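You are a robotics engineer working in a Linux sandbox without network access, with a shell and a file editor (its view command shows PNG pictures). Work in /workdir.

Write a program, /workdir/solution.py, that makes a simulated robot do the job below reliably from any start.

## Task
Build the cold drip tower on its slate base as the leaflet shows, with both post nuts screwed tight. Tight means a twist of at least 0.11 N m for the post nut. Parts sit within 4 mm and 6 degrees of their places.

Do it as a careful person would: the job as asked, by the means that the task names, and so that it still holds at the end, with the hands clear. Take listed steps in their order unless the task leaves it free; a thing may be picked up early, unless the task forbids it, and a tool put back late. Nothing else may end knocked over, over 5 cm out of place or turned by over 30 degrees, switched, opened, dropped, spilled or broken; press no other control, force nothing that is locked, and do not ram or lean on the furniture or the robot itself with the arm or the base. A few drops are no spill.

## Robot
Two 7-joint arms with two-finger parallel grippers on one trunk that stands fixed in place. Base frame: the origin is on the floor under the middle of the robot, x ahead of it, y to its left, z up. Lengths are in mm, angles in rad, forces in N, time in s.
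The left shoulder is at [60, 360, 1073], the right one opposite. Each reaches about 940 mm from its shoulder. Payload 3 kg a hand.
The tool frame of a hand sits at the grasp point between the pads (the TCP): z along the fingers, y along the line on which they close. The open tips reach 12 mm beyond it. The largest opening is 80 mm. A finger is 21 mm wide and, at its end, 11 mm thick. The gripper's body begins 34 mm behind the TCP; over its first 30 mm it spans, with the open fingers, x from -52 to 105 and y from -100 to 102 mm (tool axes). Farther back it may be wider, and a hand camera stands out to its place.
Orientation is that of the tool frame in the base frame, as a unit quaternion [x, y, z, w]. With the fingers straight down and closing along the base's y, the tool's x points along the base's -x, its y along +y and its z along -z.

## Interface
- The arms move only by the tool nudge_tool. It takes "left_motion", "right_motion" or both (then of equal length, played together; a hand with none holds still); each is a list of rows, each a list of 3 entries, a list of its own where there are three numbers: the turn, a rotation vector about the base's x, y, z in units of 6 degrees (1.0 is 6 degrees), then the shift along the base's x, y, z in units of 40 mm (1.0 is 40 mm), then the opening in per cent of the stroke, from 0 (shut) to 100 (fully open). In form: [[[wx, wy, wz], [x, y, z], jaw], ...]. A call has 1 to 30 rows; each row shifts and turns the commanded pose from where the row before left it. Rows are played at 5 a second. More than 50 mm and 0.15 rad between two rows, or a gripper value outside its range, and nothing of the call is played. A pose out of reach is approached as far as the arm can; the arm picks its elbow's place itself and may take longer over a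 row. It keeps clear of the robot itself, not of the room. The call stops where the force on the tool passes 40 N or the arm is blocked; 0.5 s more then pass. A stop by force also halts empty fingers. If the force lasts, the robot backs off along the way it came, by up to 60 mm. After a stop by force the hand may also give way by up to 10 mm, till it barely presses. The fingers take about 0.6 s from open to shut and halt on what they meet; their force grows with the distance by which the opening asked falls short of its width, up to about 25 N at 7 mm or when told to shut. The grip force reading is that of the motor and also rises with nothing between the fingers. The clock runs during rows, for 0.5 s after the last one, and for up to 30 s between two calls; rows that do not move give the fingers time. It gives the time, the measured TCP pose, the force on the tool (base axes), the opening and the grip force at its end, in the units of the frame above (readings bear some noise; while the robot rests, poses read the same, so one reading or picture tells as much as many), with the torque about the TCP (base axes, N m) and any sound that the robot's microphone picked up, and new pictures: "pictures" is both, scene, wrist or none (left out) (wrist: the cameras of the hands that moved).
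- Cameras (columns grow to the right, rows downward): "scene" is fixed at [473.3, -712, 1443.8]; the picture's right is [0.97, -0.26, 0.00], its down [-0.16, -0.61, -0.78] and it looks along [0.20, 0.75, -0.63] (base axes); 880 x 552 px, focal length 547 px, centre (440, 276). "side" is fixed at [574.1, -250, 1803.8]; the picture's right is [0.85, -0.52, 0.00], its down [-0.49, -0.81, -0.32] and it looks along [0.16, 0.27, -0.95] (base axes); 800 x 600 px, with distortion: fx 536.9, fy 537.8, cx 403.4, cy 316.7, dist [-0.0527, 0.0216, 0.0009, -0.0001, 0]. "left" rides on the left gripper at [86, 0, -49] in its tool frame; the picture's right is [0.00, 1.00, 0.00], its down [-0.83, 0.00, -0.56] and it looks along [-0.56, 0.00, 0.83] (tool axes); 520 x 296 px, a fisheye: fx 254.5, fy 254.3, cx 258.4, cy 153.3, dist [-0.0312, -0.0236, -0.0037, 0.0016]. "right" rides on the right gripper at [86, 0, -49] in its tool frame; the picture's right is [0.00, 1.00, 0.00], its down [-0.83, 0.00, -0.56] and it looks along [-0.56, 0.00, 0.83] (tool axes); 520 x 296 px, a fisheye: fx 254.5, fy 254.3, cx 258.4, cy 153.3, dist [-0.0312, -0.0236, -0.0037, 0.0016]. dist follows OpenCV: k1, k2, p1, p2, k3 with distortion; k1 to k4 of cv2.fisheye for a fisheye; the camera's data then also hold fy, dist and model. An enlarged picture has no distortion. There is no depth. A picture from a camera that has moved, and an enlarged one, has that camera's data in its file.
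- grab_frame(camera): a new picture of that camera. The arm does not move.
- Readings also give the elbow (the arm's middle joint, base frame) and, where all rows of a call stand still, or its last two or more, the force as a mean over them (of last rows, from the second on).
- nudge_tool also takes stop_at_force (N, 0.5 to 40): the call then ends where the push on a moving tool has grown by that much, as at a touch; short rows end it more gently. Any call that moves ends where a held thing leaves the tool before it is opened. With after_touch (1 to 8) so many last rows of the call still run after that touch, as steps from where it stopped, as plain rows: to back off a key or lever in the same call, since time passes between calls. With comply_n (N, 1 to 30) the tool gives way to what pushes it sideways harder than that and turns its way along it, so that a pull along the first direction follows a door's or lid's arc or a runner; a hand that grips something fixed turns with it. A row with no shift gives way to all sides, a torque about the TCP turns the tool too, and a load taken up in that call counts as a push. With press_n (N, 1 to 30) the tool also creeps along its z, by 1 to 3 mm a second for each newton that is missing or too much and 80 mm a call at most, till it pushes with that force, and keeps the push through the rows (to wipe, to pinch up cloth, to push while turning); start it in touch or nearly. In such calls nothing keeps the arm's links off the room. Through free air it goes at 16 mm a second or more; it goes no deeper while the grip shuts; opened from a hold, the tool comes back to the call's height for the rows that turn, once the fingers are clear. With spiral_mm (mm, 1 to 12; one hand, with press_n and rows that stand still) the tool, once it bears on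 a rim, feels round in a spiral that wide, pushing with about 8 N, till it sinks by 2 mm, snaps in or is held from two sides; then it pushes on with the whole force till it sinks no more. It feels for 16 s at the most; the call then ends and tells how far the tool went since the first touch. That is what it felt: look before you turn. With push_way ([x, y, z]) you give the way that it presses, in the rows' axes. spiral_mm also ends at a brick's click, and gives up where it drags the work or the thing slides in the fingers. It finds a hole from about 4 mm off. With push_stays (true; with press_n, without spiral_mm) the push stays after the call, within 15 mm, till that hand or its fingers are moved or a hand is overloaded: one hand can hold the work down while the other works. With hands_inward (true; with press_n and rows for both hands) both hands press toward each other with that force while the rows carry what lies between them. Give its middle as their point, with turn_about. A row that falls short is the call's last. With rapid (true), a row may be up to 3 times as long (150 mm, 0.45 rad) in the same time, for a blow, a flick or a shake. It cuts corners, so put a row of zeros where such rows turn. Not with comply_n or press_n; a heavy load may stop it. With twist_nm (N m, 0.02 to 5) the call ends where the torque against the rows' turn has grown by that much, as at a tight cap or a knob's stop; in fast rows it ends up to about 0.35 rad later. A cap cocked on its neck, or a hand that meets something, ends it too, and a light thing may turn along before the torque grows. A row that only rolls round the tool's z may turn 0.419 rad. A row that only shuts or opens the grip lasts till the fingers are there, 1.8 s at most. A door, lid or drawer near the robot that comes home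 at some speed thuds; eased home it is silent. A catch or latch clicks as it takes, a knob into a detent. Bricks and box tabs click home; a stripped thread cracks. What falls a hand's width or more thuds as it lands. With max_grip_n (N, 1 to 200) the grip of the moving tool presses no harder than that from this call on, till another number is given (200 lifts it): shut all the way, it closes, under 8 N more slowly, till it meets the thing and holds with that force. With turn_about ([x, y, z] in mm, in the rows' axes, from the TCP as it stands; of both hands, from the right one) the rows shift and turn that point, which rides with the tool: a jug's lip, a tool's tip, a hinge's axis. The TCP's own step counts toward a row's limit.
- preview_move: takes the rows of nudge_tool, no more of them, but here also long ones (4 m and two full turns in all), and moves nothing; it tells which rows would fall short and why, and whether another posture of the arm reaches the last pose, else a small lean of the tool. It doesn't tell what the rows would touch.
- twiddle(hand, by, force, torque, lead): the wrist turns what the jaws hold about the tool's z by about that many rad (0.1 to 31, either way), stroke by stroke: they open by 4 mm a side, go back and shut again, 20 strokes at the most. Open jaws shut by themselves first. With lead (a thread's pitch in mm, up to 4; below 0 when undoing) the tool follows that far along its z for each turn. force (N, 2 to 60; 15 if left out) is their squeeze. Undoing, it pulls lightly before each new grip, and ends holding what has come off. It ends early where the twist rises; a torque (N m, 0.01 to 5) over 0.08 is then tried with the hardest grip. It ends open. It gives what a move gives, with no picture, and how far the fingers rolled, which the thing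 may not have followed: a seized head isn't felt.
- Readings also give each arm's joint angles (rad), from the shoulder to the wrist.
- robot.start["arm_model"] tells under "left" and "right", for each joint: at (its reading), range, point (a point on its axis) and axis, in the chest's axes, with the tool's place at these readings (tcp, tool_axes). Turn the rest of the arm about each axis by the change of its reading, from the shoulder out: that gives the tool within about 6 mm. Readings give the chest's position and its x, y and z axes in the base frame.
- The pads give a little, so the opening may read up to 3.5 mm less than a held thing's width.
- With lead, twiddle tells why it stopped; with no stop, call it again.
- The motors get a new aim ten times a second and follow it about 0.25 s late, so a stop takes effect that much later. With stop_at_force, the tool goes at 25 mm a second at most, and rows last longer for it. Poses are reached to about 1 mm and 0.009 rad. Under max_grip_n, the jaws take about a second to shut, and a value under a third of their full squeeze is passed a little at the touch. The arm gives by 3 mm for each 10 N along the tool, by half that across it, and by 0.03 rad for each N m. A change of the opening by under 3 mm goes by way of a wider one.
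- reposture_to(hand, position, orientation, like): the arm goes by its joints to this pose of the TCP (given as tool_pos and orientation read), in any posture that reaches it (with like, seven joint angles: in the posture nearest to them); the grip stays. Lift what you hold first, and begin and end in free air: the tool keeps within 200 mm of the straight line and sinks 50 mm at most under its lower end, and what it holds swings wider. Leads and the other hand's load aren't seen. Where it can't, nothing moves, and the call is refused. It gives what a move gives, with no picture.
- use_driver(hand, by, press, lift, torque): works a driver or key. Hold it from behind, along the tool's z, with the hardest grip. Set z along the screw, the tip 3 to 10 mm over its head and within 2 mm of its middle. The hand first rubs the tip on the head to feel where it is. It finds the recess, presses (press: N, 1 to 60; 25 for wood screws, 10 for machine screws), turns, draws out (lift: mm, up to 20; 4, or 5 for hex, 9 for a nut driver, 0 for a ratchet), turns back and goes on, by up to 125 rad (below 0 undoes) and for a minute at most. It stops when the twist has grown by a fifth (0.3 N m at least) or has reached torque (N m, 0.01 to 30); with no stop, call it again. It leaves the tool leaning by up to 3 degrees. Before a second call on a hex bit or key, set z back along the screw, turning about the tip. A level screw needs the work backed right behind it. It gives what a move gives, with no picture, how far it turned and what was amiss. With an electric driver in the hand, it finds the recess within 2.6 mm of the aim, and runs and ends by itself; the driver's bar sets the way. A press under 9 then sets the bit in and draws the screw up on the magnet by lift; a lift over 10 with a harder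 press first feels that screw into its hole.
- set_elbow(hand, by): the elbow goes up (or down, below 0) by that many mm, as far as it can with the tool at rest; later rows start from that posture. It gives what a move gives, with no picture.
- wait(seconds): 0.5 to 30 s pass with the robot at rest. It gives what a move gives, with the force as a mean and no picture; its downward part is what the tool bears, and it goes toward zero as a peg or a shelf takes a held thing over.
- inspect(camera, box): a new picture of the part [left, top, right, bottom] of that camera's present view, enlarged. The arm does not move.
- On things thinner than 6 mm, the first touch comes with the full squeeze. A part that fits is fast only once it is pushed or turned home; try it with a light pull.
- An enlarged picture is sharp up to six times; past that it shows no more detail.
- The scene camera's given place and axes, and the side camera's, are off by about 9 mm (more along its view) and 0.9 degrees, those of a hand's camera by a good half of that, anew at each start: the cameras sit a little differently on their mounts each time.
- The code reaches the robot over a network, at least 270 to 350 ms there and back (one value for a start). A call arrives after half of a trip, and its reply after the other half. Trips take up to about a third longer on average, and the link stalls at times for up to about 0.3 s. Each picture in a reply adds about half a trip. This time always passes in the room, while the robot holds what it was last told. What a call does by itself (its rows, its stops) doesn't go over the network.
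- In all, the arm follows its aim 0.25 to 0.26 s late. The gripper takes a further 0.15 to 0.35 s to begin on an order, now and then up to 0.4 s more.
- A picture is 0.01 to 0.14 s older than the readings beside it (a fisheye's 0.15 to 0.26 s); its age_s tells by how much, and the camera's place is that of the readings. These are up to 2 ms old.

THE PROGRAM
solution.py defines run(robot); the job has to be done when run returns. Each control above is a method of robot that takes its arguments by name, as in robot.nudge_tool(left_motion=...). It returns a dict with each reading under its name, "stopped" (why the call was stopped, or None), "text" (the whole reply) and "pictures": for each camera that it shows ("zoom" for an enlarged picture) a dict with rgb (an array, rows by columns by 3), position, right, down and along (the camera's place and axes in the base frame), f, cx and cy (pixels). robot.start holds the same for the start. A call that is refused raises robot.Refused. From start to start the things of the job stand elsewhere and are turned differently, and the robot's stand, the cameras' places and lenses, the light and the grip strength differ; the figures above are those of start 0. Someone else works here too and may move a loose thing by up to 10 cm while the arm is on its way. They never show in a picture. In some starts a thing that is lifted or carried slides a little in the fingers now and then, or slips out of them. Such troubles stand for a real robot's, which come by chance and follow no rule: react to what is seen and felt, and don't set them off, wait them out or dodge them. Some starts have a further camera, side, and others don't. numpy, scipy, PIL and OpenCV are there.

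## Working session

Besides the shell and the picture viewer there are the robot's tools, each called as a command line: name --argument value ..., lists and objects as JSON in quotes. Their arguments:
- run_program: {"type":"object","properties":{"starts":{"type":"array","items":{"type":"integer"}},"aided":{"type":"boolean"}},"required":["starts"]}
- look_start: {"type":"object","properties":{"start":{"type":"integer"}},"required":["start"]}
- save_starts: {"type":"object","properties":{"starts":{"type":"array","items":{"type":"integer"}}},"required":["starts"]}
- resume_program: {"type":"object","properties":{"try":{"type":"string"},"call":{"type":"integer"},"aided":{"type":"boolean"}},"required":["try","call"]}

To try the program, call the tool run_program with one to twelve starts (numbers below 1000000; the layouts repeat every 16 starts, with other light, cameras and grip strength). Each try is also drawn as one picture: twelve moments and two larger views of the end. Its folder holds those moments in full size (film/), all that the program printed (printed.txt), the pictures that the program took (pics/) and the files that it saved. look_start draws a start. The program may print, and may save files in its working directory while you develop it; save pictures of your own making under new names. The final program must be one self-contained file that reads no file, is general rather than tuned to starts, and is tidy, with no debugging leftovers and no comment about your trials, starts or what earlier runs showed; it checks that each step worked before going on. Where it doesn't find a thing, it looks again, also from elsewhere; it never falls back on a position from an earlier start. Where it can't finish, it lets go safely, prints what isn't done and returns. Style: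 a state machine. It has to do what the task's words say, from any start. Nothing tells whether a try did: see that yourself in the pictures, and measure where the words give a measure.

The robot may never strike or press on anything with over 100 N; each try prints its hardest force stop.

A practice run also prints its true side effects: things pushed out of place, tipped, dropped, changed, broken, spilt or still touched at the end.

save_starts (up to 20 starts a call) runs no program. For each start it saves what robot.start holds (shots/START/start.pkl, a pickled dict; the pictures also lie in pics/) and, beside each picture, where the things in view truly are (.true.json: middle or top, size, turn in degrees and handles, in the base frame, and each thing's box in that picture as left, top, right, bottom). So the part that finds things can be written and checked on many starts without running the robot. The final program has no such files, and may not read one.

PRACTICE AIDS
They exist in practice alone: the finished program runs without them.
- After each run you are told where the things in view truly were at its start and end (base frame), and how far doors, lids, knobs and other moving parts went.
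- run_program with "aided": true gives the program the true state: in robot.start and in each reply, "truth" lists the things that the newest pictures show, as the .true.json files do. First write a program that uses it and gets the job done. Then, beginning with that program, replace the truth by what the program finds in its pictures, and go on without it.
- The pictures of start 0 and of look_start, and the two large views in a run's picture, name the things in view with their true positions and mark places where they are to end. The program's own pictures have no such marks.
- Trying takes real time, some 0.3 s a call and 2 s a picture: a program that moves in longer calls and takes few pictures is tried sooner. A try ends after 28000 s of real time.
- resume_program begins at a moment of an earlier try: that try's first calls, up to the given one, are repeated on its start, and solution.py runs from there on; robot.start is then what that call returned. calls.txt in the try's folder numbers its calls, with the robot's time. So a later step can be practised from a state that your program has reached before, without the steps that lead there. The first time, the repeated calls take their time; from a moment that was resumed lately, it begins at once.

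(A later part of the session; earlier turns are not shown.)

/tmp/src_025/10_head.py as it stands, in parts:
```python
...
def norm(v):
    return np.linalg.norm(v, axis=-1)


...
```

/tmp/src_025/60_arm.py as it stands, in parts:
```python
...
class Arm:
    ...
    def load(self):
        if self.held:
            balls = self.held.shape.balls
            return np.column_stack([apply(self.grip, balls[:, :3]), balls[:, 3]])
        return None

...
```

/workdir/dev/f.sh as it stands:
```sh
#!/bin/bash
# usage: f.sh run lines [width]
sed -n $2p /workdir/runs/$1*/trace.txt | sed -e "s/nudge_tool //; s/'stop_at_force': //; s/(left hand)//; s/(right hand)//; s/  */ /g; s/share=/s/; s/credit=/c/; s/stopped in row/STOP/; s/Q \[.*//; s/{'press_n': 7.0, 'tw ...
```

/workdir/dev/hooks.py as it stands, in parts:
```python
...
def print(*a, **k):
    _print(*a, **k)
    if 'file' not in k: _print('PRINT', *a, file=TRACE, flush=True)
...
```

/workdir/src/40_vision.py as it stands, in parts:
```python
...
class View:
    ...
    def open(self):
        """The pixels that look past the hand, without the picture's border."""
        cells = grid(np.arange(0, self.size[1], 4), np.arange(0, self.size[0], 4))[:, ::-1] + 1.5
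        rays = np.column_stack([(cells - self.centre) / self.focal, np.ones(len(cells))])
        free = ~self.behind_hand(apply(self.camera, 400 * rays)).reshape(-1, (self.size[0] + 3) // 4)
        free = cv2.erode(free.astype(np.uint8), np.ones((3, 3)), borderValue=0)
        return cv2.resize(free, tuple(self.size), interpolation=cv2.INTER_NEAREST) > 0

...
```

```bash
cd /workdir; dev/f.sh 026_start56 275,320 170 | grep -v "^ *search" | grep -v "^ #[0-9]* {} p=.*gap=[0-9.]* *$"; echo ......; dev/f.sh 026_start56 395,502 170 | grep -v "^ *search" | grep -v "^ #[0-9]* {} p=.*gap=[0-9.]* *$"
```

```text
PRINT INJECT drop pale post
PRINT carry: the right hand has lost what it held
recover pale post #284 t=718.2 cpu=108
 TRUTH []
withdraw pale post #285 t=718.2 cpu=108
 #287 {15} p=[725.4, -443.3, 979.4] F=[-0.1, 0.4, -1.0] M=[0.01, 0.02, 0.01] gap=42.0 
recheck pale post #287 t=723.0 cpu=108
 v92 pale post s0.22 c0.13 d=[0.6 3.3 1.2] at=[ 746. -461.7 750. ] lean=[ 2.9 -0.5]
 examine pale post [ 745.4 -465. 819.8] v93 -> [ 749.7 -462.3 820.9] 3 0.22 0.13
seek pale post #291 t=730.6 cpu=109
 examine pale post [ 680.5 -353.6 819.7] v97 -> [ 682.4 -351.1 820.1] 2 0.37 0.26
 examine pale post [ 735.2 -382.1 761.1] v99 -> [ 735.3 -382.1 760.2] 90 0.91 0.87
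choose #304 t=785.3 cpu=138
approach pale post #304 t=785.3 cpu=150 right cost=37 step=7 from=[ 735.3 -382.1 760.2] tilt=-19
 v100 pale post s0.92 c0.86 d=[-0.4 0.2 -0.3] at=[ 780. -436.9 759.9] lean=[-36.3 44.3]
 #308 {6} p=[736.2, -377.1, 779.7] F=[0.6, 0.4, 0.0] M=[-0.01, -0.01, 0.0] gap=42.0 the right forearm leant on something, up to 28 N
grasp pale post #308 t=810.7 cpu=150
 v101 pale post s0.91 c0.84 d=[ 0.2 -0.2 -0.1] at=[ 780.2 -437. 759.8] lean=[-36.4 44.3]
 #310 {6} p=[739.6, -377.1, 781.1] F=[0.1, 1.0, 0.4] M=[0.02, 0.03, -0.01] gap=42.0 heard: thud, thud, thud | the right forearm leant on something, up to 46 N | hardest p
PRINT grasp: the hand met something at the pale post
recover pale post #310 t=812.9 cpu=151
 TRUTH [('le post', [735, -382, 759], 39, 90)]
withdraw pale post #311 t=812.9 cpu=151
 #312 {} p=[739.8, -377.1, 781.5] F=[0.6, -0.6, 0.1] M=[0.0, 0.0, -0.02] gap=42.0 the right forearm leant on something, up to 11 N | hardest press of base, trunk or arm s
 #313 {15} p=[738.1, -363.8, 815.4] F=[-0.5, -0.7, 0.1] M=[0.02, 0.01, 0.02] gap=42.0 the right forearm leant on something, up to 11 N | hardest press of base, trunk or a
recheck pale post #313 t=817.0 cpu=151
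 #314 {} p=[714.5, -362.8, 954.8] F=[0.1, -0.5, -0.1] M=[-0.02, 0.0, -0.02] gap=42.0 hardest press of base, trunk or arm so far: 45 N | stops so far: 1
 #316 {} p=[720.2, -407.9, 954.7] F=[0.1, -0.1, 0.0] M=[-0.02, 0.04, 0.0] gap=42.0 hardest press of base, trunk or arm so far: 45 N | stops so far: 1
 v102 pale post s0.90 c0.86 d=[0.2 0.1 0.4] at=[ 780.3 -436.9 760.2] lean=[-36.3 44.3]
 examine pale post [ 735.1 -382.1 759.7] v103 -> [ 735.3 -381.9 760.2] 90 0.9 0.86
choose pale post #317 t=826.1 cpu=152
approach pale post #317 t=826.1 cpu=163 right cost=37 step=7 from=[ 735.3 -381.9 760.2] tilt=-17
 #318 {} p=[730.9, -363.6, 825.0] F=[-0.7, -0.4, -0.1] M=[-0.02, 0.0, 0.02] gap=42.0 hardest press of base, trunk or arm so far: 45 N | stops so far: 1
 v104 pale post s0.95 c0.91 d=[ 0.2 0.2 -0.1] at=[ 780.5 -436.7 760.2] lean=[-36.4 44.3]
 #320 {} p=[730.6, -365.3, 815.0] F=[0.6, 0.2, 0.0] M=[0.01, -0.01, -0.01] gap=42.0 hardest press of base, trunk or arm so far: 45 N | stops so far: 1
 #321 {6} p=[734.8, -378.8, 772.6] F=[-1.1, 0.2, -0.1] M=[0.0, 0.01, 0.0] gap=42.0 hardest press of base, trunk or arm so far: 45 N | stops so far: 1
grasp pale post #321 t=848.0 cpu=163
 v105 pale post s0.88 c0.84 d=[-0.2 -0.2 -0. ] at=[ 780.3 -437. 760.1] lean=[-36.4 44.3]
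 #323 {6} p=[734.3, -379.8, 767.6] F=[0.9, 0.9, -0.4] M=[0.05, 0.0, 0.0] gap=42.0 hardest press of base, trunk or arm so far: 45 N | stops so far: 1
 #324 {} p=[734.2, -379.8, 767.6] F=[0.5, 0.7, 0.8] M=[-0.02, 0.04, -0.03] gap=20.6 hardest press of base, trunk or arm so far: 45 N | stops so far: 1
lift pale post #324 t=852.5 cpu=163
 #325 {15} p=[733.9, -380.1, 802.2] F=[-0.2, -0.7, -0.5] M=[0.0, 0.0, -0.02] gap=20.6 hardest press of base, trunk or arm so far: 45 N | stops so far: 1
 v106 pale post s0.93 c0.83 d=[-0. -0.5 -0.4] at=[ 780.2 -438. 794.7] lean=[-36.3 44.3]
......
 #374 {} p=[614.6, -182.3, 1072.7] F=[-0.2, -0.5, -0.5] M=[0.03, -0.01, 0.01] gap=12.9 hardest press of base, trunk or arm so far: 45 N | stops so far: 1
 #375 {} p=[665.7, -141.2, 1018.2] F=[-0.4, 0.2, -0.7] M=[-0.01, 0.02, 0.01] gap=12.9 hardest press of base, trunk or arm so far: 45 N | stops so far: 1 | 
align spreader #375 t=980.5 cpu=175
 v119 spreader s0.91 c0.61 d=[-0.1 -0.1 0.1] at=[ 665.8 -140.9 993.9] lean=[ 0.1 -0.2]
 v119 basket s0.83 c0.66 d=[0. 1. 0.] at=[ 666.4 -140.5 918.7] lean=[0. 0.]
 #377 {5} p=[665.2, -140.0, 1003.1] F=[-0.2, -0.2, -0.7] M=[0.0, 0.01, 0.01] gap=12.9 hardest press of base, trunk or arm so far: 45 N | stops so far: 1 | 
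 v120 spreader s0.89 c0.54 d=[ 0.1 0.1 -0. ] at=[ 665.6 -139.9 978.5] lean=[-0.4 -0.3]
 v120 basket s0.79 c0.65 d=[-0.1 -0.3 0. ] at=[ 666.3 -141.1 918.7] lean=[0. 0.]
 #379 {5} p=[666.1, -141.2, 994.8] F=[0.3, -0.6, -0.2] M=[0.03, 0.03, 0.02] gap=12.9 hardest press of base, trunk or arm so far: 45 N | stops so far: 1 | 
enter spreader #379 t=987.3 cpu=177 short=10.52 tool=[ 50.1 0.3 -11.8]
 #380 {3.5} p=[666.2, -140.2, 984.2] F=[-0.7, 0.2, 1.1] M=[0.02, -0.02, -0.02] gap=12.9 hardest press of base, trunk or arm so far: 45 N | stops so far: 1 | STOP 10 : FOR
insert spreader #380 t=990.1 cpu=177 short=-0.08 tool=[ 50.1 0.3 -11.9]
release spreader #380 t=990.1 cpu=177 short=-0.08 tool=[ 50.1 0.3 -11.9]
 #381 {} p=[666.2, -140.2, 984.3] F=[0.5, 0.9, -0.2] M=[-0.01, 0.01, -0.03] gap=33.9 hardest press of base, trunk or arm so far: 45 N | stops so far: 1 | 
 #382 {} p=[657.9, -150.4, 1042.5] F=[-0.4, 0.4, -0.2] M=[0.02, -0.03, -0.01] gap=33.9 hardest press of base, trunk or arm so far: 45 N | stops so far: 1 | 
verify spreader #382 t=994.0 cpu=177
 TRUTH [('preader', [665, -141, 970], -106, 0)]
 v121 spreader s0.97 c0.69 d=[ 0.4 0.6 -0.6] at=[ 666.5 -140.1 959.1] lean=[-0.1 -0.1]
 v121 spreader s0.92 c0.66 d=[0. 0.2 0. ] at=[ 666.2 -140.6 959.7] lean=[0. 0.]
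choose spreader #384 t=994.0 cpu=178
approach shelf #384 t=994.0 cpu=178 right cost=6 step=10 from=[576.9 180.4 753.7] tilt=-12
 #385 {} p=[575.6, 165.0, 860.1] F=[-0.3, 0.1, 0.7] M=[-0.01, -0.01, -0.01] gap=76.1 hardest press of base, trunk or arm so far: 45 N | stops so far: 1 | 
 #386 {} p=[575.1, 165.9, 821.5] F=[-0.2, 0.0, 0.3] M=[-0.03, -0.01, -0.02] gap=76.1 hardest press of base, trunk or arm so far: 45 N | stops so far: 1
 v122 shelf s0.89 c0.76 d=[-0.2 -0.2 -0.2] at=[576.7 180.3 748.5] lean=[ 0. -0.1]
 #388 {} p=[575.8, 168.3, 811.6] F=[0.2, -0.2, 0.1] M=[0.02, 0.02, 0.0] gap=76.1 hardest press of base, trunk or arm so far: 45 N | stops so far: 1
 #389 {6} p=[576.0, 177.2, 769.1] F=[-0.5, -0.1, 0.7] M=[-0.02, -0.01, -0.02] gap=76.1 hardest press of base, trunk or arm so far: 45 N | stops so far: 1
grasp shelf #389 t=1010.6 cpu=179
 v123 shelf s0.92 c0.62 d=[0. 0.1 0. ] at=[576.8 180.4 748.5] lean=[ 0. -0.1]
 #391 {6} p=[576.1, 179.8, 763.3] F=[0.6, -0.1, 0.5] M=[-0.01, -0.03, 0.02] gap=76.1 hardest press of base, trunk or arm so far: 45 N | stops so far: 1
 #392 {} p=[576.1, 179.8, 763.3] F=[-0.1, -0.8, 0.6] M=[-0.1, 0.01, -0.04] gap=55.4 hardest press of base, trunk or arm so far: 45 N | stops so far: 1
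lift shelf #392 t=1015.2 cpu=179
 #393 {15} p=[576.6, 179.4, 797.8] F=[-0.4, 0.6, -0.1] M=[0.0, 0.03, -0.02] gap=55.4 hardest press of base, trunk or arm so far: 45 N | stops so far: 1
 v124 shelf s0.87 c0.51 d=[-0.2 -0.2 -0. ] at=[576.9 179.8 782.9] lean=[ 0. -0.4]
PRINT INJECT drop shelf
 #395 {} p=[577.6, 174.7, 868.2] F=[-0.7, -0.4, -0.9] M=[0.01, -0.01, 0.05] gap=55.4 hardest press of base, trunk or arm so far: 45 N | stops so far: 1 | 
 #396 {} p=[577.8, 174.6, 868.3] F=[-0.5, -0.1, 0.1] M=[0.01, -0.01, -0.01] gap=69.3 heard: thud | hardest press of base, trunk or arm so far: 45 N | stops so far: 1 | 
 #397 {} p=[577.8, 174.6, 868.3] F=[0.5, 0.1, 0.2] M=[-0.02, -0.01, 0.01] gap=0.1 hardest press of base, trunk or arm so far: 45 N | stops so far: 1 | 
PRINT carry: the right hand has lost what it held
recover shelf #397 t=1024.3 cpu=180
 TRUTH []
withdraw shelf #398 t=1024.3 cpu=180
 #399 {} p=[577.8, 174.6, 868.3] F=[-0.2, -0.1, 0.1] M=[-0.03, 0.01, 0.0] gap=76.2 hardest press of base, trunk or arm so far: 45 N | stops so far: 1 | 
 #400 {15} p=[577.1, 166.2, 907.6] F=[0.3, -0.2, 0.5] M=[-0.03, 0.04, 0.03] gap=76.2 hardest press of base, trunk or arm so far: 45 N | stops so far: 1 | 
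recheck shelf #400 t=1029.2 cpu=180
 #401 {} p=[576.6, -428.4, 1081.9] F=[0.3, -0.4, -0.3] M=[-0.08, 0.0, 0.01] gap=76.2 hardest press of base, trunk or arm so far: 45 N | stops so far: 1
 #402 {} p=[574.0, -522.2, 1091.3] F=[0.3, 0.4, 0.8] M=[-0.02, 0.01, -0.02] gap=76.2 hardest press of base, trunk or arm so far: 45 N | stops so far: 1
 #403 {} p=[545.7, 186.5, 946.5] F=[0.2, -0.1, -0.8] M=[0.02, -0.02, -0.01] gap=72.1 hardest press of base, trunk or arm so far: 45 N | stops so far: 1
 #405 {} p=[581.4, 206.5, 946.3] F=[0.9, 0.4, -0.6] M=[-0.01, 0.02, -0.01] gap=72.1 hardest press of base, trunk or arm so far: 45 N | stops so far: 1
 v125 shelf s0.97 c0.92 d=[ 1.7 -6. -0. ] at=[578.5 174.3 748.5] lean=[-0.1 -0.1]
 examine shelf [576.8 180.3 753.5] v126 -> [578.5 174.3 753.5] 0 0.97 0.92
choose shelf #406 t=1048.6 cpu=182
approach shelf #406 t=1048.6 cpu=182 left cost=9 step=10 from=[578.5 174.3 753.5] tilt=-12
 #407 {} p=[574.7, 189.8, 820.5] F=[0.4, -0.4, 0.1] M=[0.06, 0.01, 0.01] gap=75.8 hardest press of base, trunk or arm so far: 45 N | stops so far: 1
 v127 shelf s0.89 c0.84 d=[-0.3 0. 0.2] at=[578.2 174.3 748.7] lean=[-0.1 -0. ]
 #409 {} p=[574.4, 187.4, 810.3] F=[0.5, 0.1, 0.0] M=[0.01, -0.02, 0.06] gap=75.8 hardest press of base, trunk or arm so far: 45 N | stops so far: 1
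 #410 {6} p=[574.6, 177.4, 768.0] F=[-0.1, 0.3, -0.4] M=[-0.01, 0.03, 0.01] gap=75.8 hardest press of base, trunk or arm so far: 45 N | stops so far: 1
grasp shelf #410 t=1059.4 cpu=183
 v128 shelf s0.92 c0.85 d=[0.2 0.3 0.1] at=[578.4 174.6 748.8] lean=[-0.1 -0. ]
 #412 {6} p=[576.9, 180.1, 762.8] F=[-0.1, 0.9, 0.4] M=[0.03, 0.04, -0.01] gap=75.8 hardest press of base, trunk or arm so far: 45 N | stops so far: 1
 #413 {} p=[576.9, 180.0, 763.0] F=[0.0, -0.6, 0.1] M=[0.04, 0.01, 0.01] gap=55.1 hardest press of base, trunk or arm so far: 45 N | stops so far: 1
lift shelf #413 t=1064.0 cpu=183
 #414 {15} p=[576.7, 180.2, 797.2] F=[0.4, 0.4, -0.5] M=[0.01, 0.01, -0.01] gap=55.1 hardest press of base, trunk or arm so far: 45 N | stops so far: 1
 v129 shelf s0.88 c0.81 d=[-1.1 -0.1 0.1] at=[577.2 174.7 783.6] lean=[-0.1 0.1]
carry shelf #415 t=1066.2 cpu=184
 #416 {} p=[664.1, -136.8, 1087.8] F=[0.4, 0.1, -0.9] M=[0.01, -0.02, -0.01] gap=55.1 hardest press of base, trunk or arm so far: 45 N | stops so far: 1
align shelf #416 t=1074.1 cpu=184
 v130 shelf s0.93 c0.81 d=[ 0. -0.2 0.1] at=[ 664.8 -142.3 1073.9] lean=[ 0. -0.]
 v130 pale post s0.26 c0.12 d=[-1. -0.1 0. ] at=[664.4 -66.3 906.7] lean=[0. 0.]
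 v130 pale post s0.00 c0.00 d=[1. 0. 0.] at=[ 667.1 -214. 906.7] lean=[0. 0.]
 #418 {5} p=[665.7, -135.3, 1074.4] F=[-0.4, 0.0, -0.6] M=[-0.01, 0.0, -0.02] gap=55.1 hardest press of base, trunk or arm so far: 45 N | stops so far: 1
 v131 shelf s0.92 c0.79 d=[ 0. -0. -0.] at=[ 665.9 -140.9 1060.6] lean=[-0. -0.]
 v131 pale post s0.29 c0.12 d=[-1.1 0.1 0. ] at=[664.2 -66.1 906.7] lean=[0. 0.]
 v131 pale post s0.00 c0.00 d=[1. 0. 0.] at=[ 667.1 -214. 906.7] lean=[0. 0.]
 #420 {5} p=[665.3, -133.8, 1065.5] F=[0.1, 0.3, -1.7] M=[0.01, 0.02, 0.02] gap=55.1 hardest press of base, trunk or arm so far: 45 N | stops so far: 1
enter shelf #420 t=1080.1 cpu=185 short=27.04 tool=[-90. 0.2 -11.9]
 #421 {3.5} p=[664.9, -134.0, 1055.2] F=[0.0, -0.6, -1.1] M=[-0.03, 0.01, -0.03] gap=55.1 hardest press of base, trunk or arm so far: 45 N | stops so far: 1
 v132 shelf s0.92 c0.80 d=[ 0. 0. -0.] at=[ 665.2 -139.7 1040.8] lean=[-0. -0.]
 v132 pale post s0.24 c0.10 d=[0. 1.2 0. ] at=[665.4 -65. 906.7] lean=[0. 0.]
 v132 pale post s0.00 c0.00 d=[ 0. -1. 0.] at=[ 666.1 -215. 906.7] lean=[0. 0.]
insert shelf #422 t=1082.4 cpu=186 short=16.18 tool=[-90. 0.2 -11.9]
 #423 {3.5} p=[664.8, -134.2, 1037.1] F=[-0.1, 0.1, 2.7] M=[-0.17, -0.01, 0.03] gap=55.1 hardest press of base, trunk or arm so far: 45 N | stops so far: 1
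release shelf #423 t=1087.2 cpu=186 short=-1.14 tool=[-90. 0.3 -12.3]
 #424 {} p=[664.5, -134.2, 1035.8] F=[1.1, 0.0, -0.4] M=[0.0, 0.03, 0.03] gap=76.3 hardest press of base, trunk or arm so far: 45 N | stops so far: 1
 #425 {} p=[665.5, -121.9, 1094.2] F=[0.5, 0.3, -0.5] M=[-0.04, -0.01, 0.04] gap=76.3 hardest press of base, trunk or arm so far: 45 N | stops so far: 1
verify shelf #425 t=1091.0 cpu=186
 TRUTH []
 v133 shelf s0.21 c0.13 d=[-3. 0.2 2.4] at=[ 662.7 -139.9 1027.1] lean=[-0.1 -0.3]
PRINT verify: the shelf is not seen in its place
recover shelf #427 t=1091.0 cpu=186
 TRUTH []
withdraw shelf #428 t=1091.0 cpu=186
 #429 {} p=[665.4, -121.9, 1094.0] F=[-0.7, 0.4, 0.2] M=[0.01, -0.01, -0.02] gap=76.3 hardest press of base, trunk or arm so far: 45 N | stops so far: 1
 #430 {15} p=[664.5, -113.1, 1133.2] F=[1.4, 0.3, -1.0] M=[0.0, 0.02, -0.02] gap=76.3 hardest press of base, trunk or arm so far: 45 N | stops so far: 1
recheck shelf #430 t=1096.8 cpu=186
 #431 {} p=[664.2, -64.4, 1209.2] F=[0.0, 0.0, 0.0] M=[0.03, -0.03, 0.01] gap=76.3 hardest press of base, trunk or arm so far: 45 N | stops so far: 1
 #433 {} p=[588.0, -121.1, 1209.7] F=[0.9, 0.0, 0.7] M=[0.02, 0.02, -0.01] gap=76.3 hardest press of base, trunk or arm so far: 45 N | stops so far: 1
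 v134 shelf s0.27 c0.16 d=[0.4 2. 1.3] at=[ 666.1 -138.1 1026.1] lean=[-0.1 -0.3]
 examine shelf [ 665.7 -140.1 1029.7] v135 -> [ 666.1 -138.1 1031.1] 0 0.27 0.16
seek shelf #434 t=1105.1 cpu=188
 #435 {} p=[543.2, -109.8, 1022.2] F=[-0.5, 0.4, -0.2] M=[0.04, 0.02, -0.03] gap=76.3 hardest press of base, trunk or arm so far: 45 N | stops so far: 1
 #437 {} p=[664.2, -83.3, 1045.4] F=[-0.1, 0.4, -0.6] M=[0.02, 0.03, 0.0] gap=76.3 hardest press of base, trunk or arm so far: 45 N | stops so far: 1
choose #438 t=1116.8 cpu=197
survey #438 t=1116.8 cpu=197
 #439 {} p=[629.6, 242.6, 1036.1] F=[-0.1, 0.1, 0.7] M=[-0.01, 0.01, 0.01] gap=76.3 heard: thud | hardest press of base, trunk or arm so far: 45 N | stops so far: 1
 #441 {} p=[757.2, 270.8, 1014.5] F=[0.0, 0.6, 0.3] M=[-0.03, -0.04, 0.01] gap=76.3 hardest press of base, trunk or arm so far: 45 N | stops so far: 1
 #443 {} p=[576.5, 72.0, 1036.6] F=[-0.3, 0.8, 0.5] M=[0.03, 0.01, -0.03] gap=76.3 hardest press of base, trunk or arm so far: 45 N | stops so far: 1
```

```bash
cd /workdir; grep -l "leant" runs/02*/trace.txt; grep -h -o "the [a-z]* [a-z ]* leant on[^|]*" runs/02*/trace.txt | sort | uniq -c; cat > dev/t_moved.py <<'E'
import pickle,glob,numpy as np,sys
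for d in sorted(glob.glob('runs/'+sys.argv[1]+'_start*')):
    try: L=pickle.load(open(d+'/log.pkl','rb'))
    except Exception: continue
    if not L: continue
    last={}; out=[]
    for i,l in enumerate(L):
        for x in l['truth']:
            key=x['name']; c=np.array(x['centre'])
            known=last.setdefault(key,[])
            if abs(c[0]-665)<12 and c[2]>810: continue
            near=[k for k in known if np.linalg.norm(k[0]-c)<6]
            if near: near[0][1]=i; continue
            st=l['tag'].split()[0]
            if st in('lift','carry','align','enter','insert','release') and l['tag'].split()[-1] in key: continue
            if i>35 and known and c[2]<850:
                k=min(known,key=lambda k:np.linalg.norm(k[0]-c)); out.append(f"v{i} [{l['tag']}] {key} {k[0].astype(int).tolist()}(v{k[1]})->{c.astype(int).tolist()} t{x['tilt']}")
            known.append([c,i])
    print(d[5:]); [print('    ',o) for o in out[:8]]
E
python3 dev/t_moved.py '02[256]' | cut -c1-150
```

```text
runs/026_start48/trace.txt
runs/026_start56/trace.txt
      1 the left wrist leant on something, up to 20 N 
      2 the right forearm leant on something, up to 11 N 
      1 the right forearm leant on something, up to 28 N
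      1 the right forearm leant on something, up to 46 N 
022_start21
     v53 [approach funnel] carafe funnel [749, 197, 756](v52)->[681, 230, 757] t1
     v123 [recheck nut] post nut [693, 30, 1036](v123)->[756, -101, 758] t0
025_start24
     v50 [approach funnel] carafe funnel [731, 105, 756](v49)->[682, 123, 756] t0
     v95 [recheck spreader] copper spreader [809, -408, 759](v93)->[816, -417, 759] t0
025_start27
025_start28
     v113 [approach nut] post nut [898, -292, 758](v112)->[887, -225, 758] t0
025_start30
     v40 [verify glass] brew glass [914, 63, 783](v36)->[710, -154, 783] t0
025_start32
025_start34
     v38 [verify glass] brew glass [910, -87, 783](v34)->[711, 124, 783] t0
025_start36
     v120 [survey] pale post [710, -69, 972](v119)->[753, 85, 808] t145
     v120 [survey] tower shelf [825, 135, 763](v62)->[817, 59, 762] t160
025_start39
     v40 [verify basket] coffee basket [903, 116, 772](v36)->[595, 190, 772] t0
026_start41
     v48 [grasp funnel] pale post [745, 285, 819](v47)->[751, 287, 820] t6
     v131 [recheck needle] drip needle [605, -281, 799](v129)->[591, -219, 754] t85
     v175 [lift needle] pale post [745, -365, 819](v73)->[221, -93, 71] t79
     v175 [lift needle] tower shelf [825, -165, 763](v54)->[293, -42, 57] t79
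     v175 [lift needle] pale post [221, -93, 71](v175)->[361, -92, 23] t79
     v175 [lift needle] blue water tank [710, -205, 793](v116)->[7656, 8272, -60039] t150
     v175 [lift needle] tank lid [565, -360, 757](v123)->[479, 185, 9] t0
     v175 [lift needle] post nut [815, 243, 758](v98)->[225, -28, 84] t79
026_start42
     v39 [recheck nut] post nut [756, -31, 758](v37)->[638, 280, 758] t0
026_start45
     v38 [verify nut] post nut [885, 125, 758](v38)->[655, 219, 758] t0
     v101 [recheck spreader] copper spreader [683, -298, 759](v99)->[691, -292, 759] t0
026_start47
026_start48
     v88 [grasp basket] coffee basket [689, 366, 772](v87)->[619, 326, 772] t0
026_start49
     v42 [recheck dark post] dark post [825, 385, 831](v40)->[812, 374, 844] t13
     v185 [verify basket] coffee basket [908, 322, 772](v181)->[636, 380, 772] t0
     v189 [recheck basket] coffee basket [636, 380, 772](v187)->[634, 403, 772] t0
026_start51
     v75 [recheck pale post] pale post [745, 335, 819](v73)->[734, 323, 822] t14
     v102 [recheck spreader] copper spreader [746, -234, 759](v100)->[772, -256, 759] t0
026_start52
026_start53
     v67 [recheck glass] brew glass [909, 272, 783](v65)->[891, 263, 783] t0
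     v113 [recheck nut] post nut [608, 268, 758](v111)->[689, 256, 761] t84
     v140 [approach tank] blue water tank [742, -249, 793](v139)->[644, -320, 777] t90
     v153 [verify tank] blue water tank [742, -249, 793](v139)->[821, -51, 786] t45
026_start54
     v36 [recheck carafe] amber carafe [582, 282, 787](v34)->[578, 429, 39] t0
026_start56
     v38 [verify shelf] tower shelf [825, -15, 763](v33)->[576, 180, 753] t0
     v92 [recheck pale post] pale post [745, -465, 819](v90)->[735, -382, 759] t90
     v100 [approach pale post] tank lid [673, -390, 757](v99)->[649, -438, 757] t0
     v101 [grasp pale post] pale post [735, -382, 759](v100)->[514, -141, 808] t145
     v102 [recheck pale post] pale post [514, -141, 808](v101)->[-42, -485, 11] t90
     v138 [survey] tower shelf [825, -265, 763](v71)->[796, -147, 763] t168
     v138 [survey] pale post [735, -382, 759](v105)->[758, -224, 759] t90
```

```bash
cd /workdir; dev/f.sh 026_start48 48,62 230; echo; dev/f.sh 026_start49 57,235 150 | grep -v "^ *search" | grep -v "^ #[0-9]* {[0-9]*} p=.*gap=[0-9.]* *\(stops so.*\)\?$" | head -100
```

```text
 v39 dark post s0.93 c0.77 d=[-0.3 -0.5 0. ] at=[825.2 334.4 748.4] lean=[ 0.1 -0.1]
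 #99 {6} p=[824.8, 333.7, 890.7] F=[1.0, 0.4, -0.2] M=[-0.02, -0.02, 0.0] gap=42.3 
grasp dark post #99 t=313.5 cpu=89
 v40 dark post s0.94 c0.87 d=[ 0.3 -0.1 0.1] at=[825.5 334.3 748.6] lean=[0.1 0. ]
 #101 {6} p=[826.4, 335.1, 884.7] F=[-0.1, 0.6, -1.2] M=[0.03, -0.01, 0.03] gap=42.3 
lift dark post #102 t=317.8 cpu=89
 #103 {15} p=[826.9, 335.1, 929.5] F=[-0.1, -0.1, -0.8] M=[-0.02, -0.01, 0.0] gap=20.7 
 v41 dark post s0.97 c0.90 d=[-0.1 -0.1 0.4] at=[825.3 334.4 793.7] lean=[0.4 0.3]
PRINT INJECT drop dark post
 #105 {} p=[825.5, 335.3, 979.5] F=[-0.6, -0.5, 0.3] M=[0.02, -0.01, -0.02] gap=20.7 the left wrist leant on something, up to 20 N | stops so far: 1 | STOP 7 : the arm was blocked (hand on something outside); the commanded pose is
PRINT carry: the left arm was held up: STOP 7 : the arm was blocked (hand on something outside); the commanded pose is now the measured one
recover dark post #105 t=323.7 cpu=89
 TRUTH [('rk post', [825, 335, 927], -90, 0)]
carry dark post #106 t=323.7 cpu=89
 #107 {} p=[665.2, 82.1, 940.5] F=[-0.7, -0.2, -0.2] M=[-0.03, 0.04, -0.03] gap=20.7 stops so far: 1

PRINT carry: the left hand has lost what it held
recover dark post #108 t=328.2 cpu=94
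 TRUTH []
withdraw dark post #109 t=328.2 cpu=94
recheck dark post #111 t=333.1 cpu=94
 v42 dark post s0.22 c0.13 d=[ 3.1 -1.9 -6.8] at=[827.9 383.4 742.1] lean=[ 1.2 -0.2]
 examine dark post [824.8 385.1 831.9] v43 -> [829.7 383.1 825.1] 1 0.22 0.13
seek dark post #115 t=340.7 cpu=94
 examine dark post [810.8 375.9 829.9] v47 -> [814.3 376.2 828.6] 17 0.41 0.31
 examine dark post [893.4 390.2 756. ] v49 -> [885.9 389.5 756.3] 94 0.31 0.11
choose #128 t=393.2 cpu=118
survey #128 t=393.2 cpu=118
 examine dark post [817.6 388. 831.7] v63 -> [820.8 381.8 824.5] 1 0.32 0.24
 examine dark post [812. 373.3 832.7] v65 -> [812.3 373.4 828.2] 20 0.36 0.3
choose #163 t=522.0 cpu=231
survey #163 t=522.0 cpu=231
 examine dark post [816.7 378.2 832. ] v79 -> [814. 376.2 829.9] 1 0.35 0.27
choose #193 t=611.8 cpu=394
approach dark post #193 t=611.8 cpu=394 right cost=5 step=1 from=[ 825. -264.8 831.8] tilt=-12
 v80 dark post s0.95 c0.71 d=[0.3 0.4 0. ] at=[ 825.3 -264.5 748.8] lean=[0. 0.1]
grasp dark post #198 t=655.5 cpu=395
 v81 dark post s0.96 c0.64 d=[-0.6 -0.2 0.2] at=[ 824.7 -264.6 749. ] lean=[0.2 0.3]
lift dark post #201 t=660.2 cpu=395
 v82 dark post s0.99 c0.63 d=[-0.3 -0.5 0.3] at=[ 823.9 -265.5 793.3] lean=[-0. 0.5]
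carry dark post #203 t=662.9 cpu=396
align dark post #205 t=672.4 cpu=396
 v83 dark post s0.97 c0.79 d=[-0. 0.2 0.1] at=[662.9 130.3 806.5] lean=[-0.1 0.1]
 v84 dark post s0.96 c0.79 d=[0. 0.1 0. ] at=[665.1 134.8 790.9] lean=[-0.1 0. ]
enter dark post #209 t=678.7 cpu=397 short=27.44 tool=[ 58.1 0.5 -11.6]
 #210 {3.5} p=[666.6, 135.0, 909.4] F=[0.2, -0.3, -0.3] M=[-0.01, -0.01, -0.01] gap=21.1 
insert dark post #210 t=681.0 cpu=397 short=16.44 tool=[ 58.1 0.4 -11.5]
 #211 {3.5} p=[666.2, 135.5, 893.2] F=[0.8, 0.2, -0.3] M=[-0.01, 0.0, 0.0] gap=21.1 STOP 14 : FORCE
release dark post #211 t=684.7 cpu=397 short=0.24 tool=[ 58.1 0.5 -11.6]
verify dark post #213 t=688.7 cpu=397
 TRUTH [('rk post', [665, 134, 837], -74, 0)]
 v85 dark post s0.92 c0.76 d=[-0. 0.1 0.1] at=[664.4 134.4 754.9] lean=[-0. 0.1]
 v85 dark post s0.93 c0.77 d=[-0. 0.4 0. ] at=[664.4 134.7 754.8] lean=[0. 0.]
choose dark post #215 t=688.7 cpu=398
look_anew #215 t=688.7 cpu=398
survey #215 t=688.7 cpu=398
 examine dark post [815.1 376.2 832.1] v99 -> [812.5 374.1 832. ] 2 0.34 0.28
 #249 reposture_to {'hand': 'left', 'position': [575.0, 520.0, 1090.0], 'like': [np.float64(-0.30163478605603344), 0, 0, 2.05, 0, 1.1, np.float64(-0.3
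 examine glass [545.4 35.4 784.1] v101 -> [545.7 35.6 783.4] 0 0.8 0.78
choose #253 t=839.6 cpu=647
survey #253 t=839.6 cpu=647
 #255 reposture_to {'hand': 'right', 'position': [575.0, -520.0, 1090.0], 'like': [np.float64(-0.3009263429839689), 0, 0, 2.05, 0, 1.1, np.float64(-0.
 examine dark post [815.5 377.6 832. ] v115 -> [812.9 375.1 829.1] 1 0.38 0.3
choose #285 t=960.7 cpu=814
approach basket #285 t=960.7 cpu=820 left cost=8 step=None from=[908. 322.6 772.8] tilt=-22
 v116 basket s0.84 c0.78 d=[-0.7 -0.4 0.3] at=[907.2 322.2 749.1] lean=[-0. -0.]
 #289 {6} p=[889.1, 318.4, 855.0] F=[2.4, 1.5, 1.5] M=[0.04, 0.26, -0.21] gap=72.0 STOP 2 : FORCE
PRINT approach: the hand met something over the basket
recover basket #289 t=1000.0 cpu=821
 TRUTH [(' basket', [908, 322, 772], 137, 0)]
withdraw basket #290 t=1000.0 cpu=821
recheck basket #292 t=1004.2 cpu=821
 v117 basket s0.73 c0.62 d=[ 0.1 0. -0.1] at=[907.4 322.2 749. ] lean=[0.3 0.1]
 examine basket [907.2 322.2 773.1] v118 -> [907.5 322.3 773. ] 0 0.73 0.62
choose basket #296 t=1011.7 cpu=823
approach basket #296 t=1011.7 cpu=826 left cost=8 step=None from=[907.5 322.3 773. ] tilt=-22
PRINT approach: the left arm was held up: STOP 5 : the force on the tool passed its limit at 48 N (the readings are from after the stop); the commande
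recover basket #298 t=1025.7 cpu=826
 TRUTH [(' basket', [908, 322, 772], 137, 0)]
withdraw basket #299 t=1025.7 cpu=826
recheck basket #301 t=1029.8 cpu=826
 v119 basket s0.90 c0.69 d=[-0. 0.2 0.3] at=[907.3 322.5 749.3] lean=[-0.1 -0.1]
 examine basket [907.5 322.3 773. ] v120 -> [907.3 322.4 773.3] 0 0.9 0.69
choose basket #306 t=1041.2 cpu=828
approach basket #306 t=1041.2 cpu=832 left cost=9 step=None from=[907.3 322.4 773.3] tilt=-22
 v121 basket s0.09 c0.01 d=[-1.9 -0.1 -0. ] at=[905.4 322.3 749.3] lean=[-0.1 -0.1]
PRINT approach: the basket is not where it was
recover basket #308 t=1050.0 cpu=833
 TRUTH [(' basket', [908, 322, 772], 137, 0)]
withdraw basket #309 t=1050.0 cpu=833
recheck basket #311 t=1055.0 cpu=833
 v122 basket s0.58 c0.50 d=[ 0.5 -0.1 -0.1] at=[907.8 322.4 749.3] lean=[-0.3 0. ]
 examine basket [907.3 322.4 773.3] v123 -> [907.7 322.4 773.3] 0 0.58 0.5
choose basket #316 t=1062.5 cpu=835
approach basket #316 t=1062.5 cpu=839 left cost=10 step=None from=[907.7 322.4 773.3] tilt=-32
 v124 basket s0.99 c0.47 d=[-0.3 0. 0.1] at=[907.5 322.4 749.3] lean=[-0.3 0. ]
PRINT approach: the hand met something over the basket
recover basket #321 t=1084.6 cpu=840
 TRUTH [(' basket', [908, 322, 772], 137, 0)]
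withdraw basket #322 t=1084.6 cpu=840
recheck basket #324 t=1088.9 cpu=840
 v125 basket s0.84 c0.64 d=[-0.4 0.1 -0.2] at=[907.1 322.5 749.1] lean=[ 0.2 -0.1]
 examine basket [907.4 322.5 773.3] v126 -> [907.2 322.5 773.1] 0 0.84 0.64
choose basket #328 t=1098.5 cpu=842
approach basket #328 t=1098.5 cpu=845 left cost=11 step=None from=[907.2 322.5 773.1] tilt=-32
PRINT approach: the left arm was held up: STOP 17 : the force on the tool passed its limit at 50 N (the readings are from after the stop); the command
recover basket #329 t=1108.0 cpu=845
 TRUTH [(' basket', [908, 322, 772], 137, 0)]
withdraw basket #330 t=1108.0 cpu=845
recheck basket #332 t=1112.2 cpu=845
 v127 basket s0.74 c0.62 d=[ 0.5 -0. 0.1] at=[907.6 322.5 749.2] lean=[-0.1 0. ]
 examine basket [907.2 322.5 773.1] v128 -> [907.6 322.5 773.2] 0 0.74 0.62
choose basket #336 t=1119.6 cpu=847
look_anew #336 t=1119.6 cpu=859
survey #336 t=1119.6 cpu=859
```

```bash
cd /workdir; cat /tmp/ed.py; cat dev/t_plan2.py; cat dev/t_lie.py; cat dev/t_smoke.py; cp -r src /tmp/src_026
```

```text
def sub(f,a,b):
    f='/workdir/'+f; s=open(f).read(); assert a in s,(f,a); open(f,'w').write(s.replace(a,b,1))
def between(f,a,b,new):
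    f='/workdir/'+f; s=open(f).read(); i=s.index(a); j=s.index(b,i+1) if b else len(s); open(f,'w').write(s[:i]+new+s[j:])
exec(open('/workdir/dev/t_plan.py').read().split("if __name__")[0])
for s in map(int,sys.argv[1:]):
    room,arms,loose=world(s); out=[]; t0=time.time(); seated={}; vetted=[]
    for t in loose:
        if t.kind=='shelf': room.things.append(Thing('shelf rest',shifted(t.pose,-10*UP)))
    for a in arms: a.aim=a.tool=a.rest
    while len(seated)<16 and len(out)<26:
        j=next_job(arms,room,seated,vetted)
        if not j: out.append('STUCK'); break
        t=j.thing; g=inverse(t.pose)@j.pick; a=j.arm
        tl=np.degrees(np.arccos(min(1,-g[2,2])))*np.sign(g[2,0]); sh=norm(g[:2,3])
        for b in arms:
            if b is not a and b.aim is not b.rest:
                if b.route(b.rest) is None: out.append('NOREST')
                b.aim=b.rest
        a.gap=a.opening=opening_for(t.kind); r=a.route(drawn_back(j.pick)); 
        a.tool=j.pick; a.hold(t); a.aim=shifted(j.pick,HOLDS[t.kind][2]*UP); a.gap=HOLDS[t.kind][1]; a.opening=0
        P,C=stance_costs(a,Thing(t.kind,j.target),inverse(a.grip)[None],room.without(t),HOVER+j.entry); p=P[0,C.argmin()]
        r2=a.route(shifted(p,(HOVER+j.entry)*UP)); a.held=None; a.aim=drawn_back(p); a.gap=a.opening=opening_for(t.kind)
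        out.append(('' if j.step else '*')+f"{t.kind[:3]}{j.arm.name[0].upper()}{j.cost:.0f}"+(f"t{tl:.0f}" if abs(tl)>1 else '')+(f"s{sh:.0f}" if sh>1 else '')+('' if r is not None else '!R1')+('' if r2 is not None else '!R2'))
        t.pose=j.target
        if j.step: seated[j.step]=t
    print(s,' '.join(out),'%.0fs'%(time.time()-t0),flush=True)
"""usage: t_lie.py layouts kinds n: a part lies near its origin at its turn; is there a way?"""
exec(open('/workdir/dev/t_plan.py').read().split("if __name__")[0])
def describe(j):
    t=j.thing; g=inverse(t.pose)@j.pick
    return ('' if j.step else '*')+f"{j.arm.name[0].upper()}{j.cost:.0f}t{np.degrees(np.arctan2(g[2,0],-g[2,2])):.0f}"
rng=np.random.default_rng(1); res={}
for s in map(int,sys.argv[1].split(',')):
    for index,step in enumerate(LEAFLET):
        if step.kind.split()[0] not in sys.argv[2].split(',') or index in (2,7,12): continue
        for rep in range(int(sys.argv[3])):
            room,arms,loose=world(s); seated={}
            for t in loose:
                if t.kind=='shelf': room.things.append(Thing('shelf rest',shifted(t.pose,-10*UP)))
            for a in arms: a.aim=a.tool=a.rest
            for st in LEAFLET[:index]:
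                t=next(t for t in loose if t.kind==st.kind and t not in seated.values()); t.pose=nominal(room.base,st); seated[st]=t
            t=next(t for t in loose if t.kind==step.kind and t not in seated.values()); o=t.middle[:2].copy()
            for _ in range(50):
                ang=rng.uniform(0,2*np.pi); le=[a for a in t.shape.leans() if 0.8<a<2.4] or [0]; le=rng.choice(le)
                R=turn(ang*UP)@turn([0,le,0]); pl=o+np.array([np.cos(ang),np.sin(ang)])*(t.shape.height/2+rng.uniform(15,40))+(60 if t.kind=='shelf' else 0)
                t.pose=resting(t.kind,R,pl,room.level(pl)); b=t.shape.balls
                if room.gaps(apply(t.pose,b[:,:3]),b[:,3],room.without(t)).min()>0 and room.beyond_mat(pl)<10: break
            t0=time.time(); out=[]; vetted=list(room.things); where=t.middle.round()
            for k in range(4):
                j=next_job(arms,room,seated,vetted)
                if not j: out.append('STUCK'); break
                out.append(describe(j)); j.thing.pose=j.target
                if j.step: break
            print(s,step.kind,where[:2],'lean',round(np.degrees(le)),'dir',round(np.degrees(ang)),*out,'%.0fs'%(time.time()-t0),flush=True)
"""smoke test of the states with a stand-in robot that goes where it is told and shows a logged picture"""
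import os,pickle,sys; os.makedirs('/tmp/smoke',exist_ok=True); os.chdir('/tmp/smoke')
exec(open('/workdir/solution.py').read())
S=pickle.load(open('/workdir/runs/025_start27/snap.pkl','rb')); L=pickle.load(open('/workdir/runs/025_start27/log.pkl','rb'))
class Fake:
    Refused=KeyError
    def __init__(s): s.start=pickle.load(open('/workdir/shots/11/start.pkl','rb')); s.pose={}; s.gap={}
    def reply(s):
        r=dict(s.start,stopped=None,text='')
        for h,p in s.pose.items(): r[h+'_tool_pos']=list(p[:3,3]); r[h+'_orientation']=Rotation.from_matrix(p[:3,:3]).as_quat(); r[h+'_finger_gap']=s.gap[h]
        return r
    def nudge_tool(s,**k):
        for h in s.pose:
            for w,d,j in k.get(h+'_motion',[]):
                s.pose[h]=frame(spot(s.pose[h])+40*np.array(d),turn(np.array(w)*6*DEG)@s.pose[h][:3,:3]); s.gap[h]=max(j*.8,s.width)
        return s.reply()
    def grab_frame(s,**k): return s.reply()
    def inspect(s,camera,box):
        l=s.view; c=s.pose[camera]@s.eye[camera]
        return dict(s.reply(),pictures=dict(zoom=dict(rgb=cv2.imdecode(np.frombuffer(l['png'],np.uint8),1),f=l['f'],cx=l['c'][0],cy=l['c'][1],position=c[:3,3],right=c[:3,0],down=c[:3,1],along=c[:3,2])))
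AIDED=False; TAG['layout']=int(sys.argv[1]) if sys.argv[1:] else None
for n,s in S.items():
    kind=s['things'][s['job'][0]][0]
    if s['state']!='insert' or kind not in('dark post','shelf','nut','lid'): continue
    r=Fake(); b=Builder(Spy(r)); TAG['tag']='x'
    for a,d in zip(b.arms,s['arms']): a.tool=d[1]; r.pose[a.name]=d[1]; r.gap[a.name]=a.gap=r.width=HOLDS[kind][1]
    restore(b,s); r.eye={a.name:a.eye for a in b.arms}
    for a in b.arms: a.lag=a.lag*0; a.misreading=a.misreading*0
    r.view=min((l for l in L if l['tag']=='align '+kind),key=lambda l:norm(spot(l['tool'])-spot(b.job.arm.aim)))
    out=[]; st=b.carry if sys.argv[1:] else b.align
    try:
        for _ in range(5): st=st(); out.append(st.__name__)
        b.review()
    except Trouble as t: out.append(str(t))
    _print(kind,out)
```

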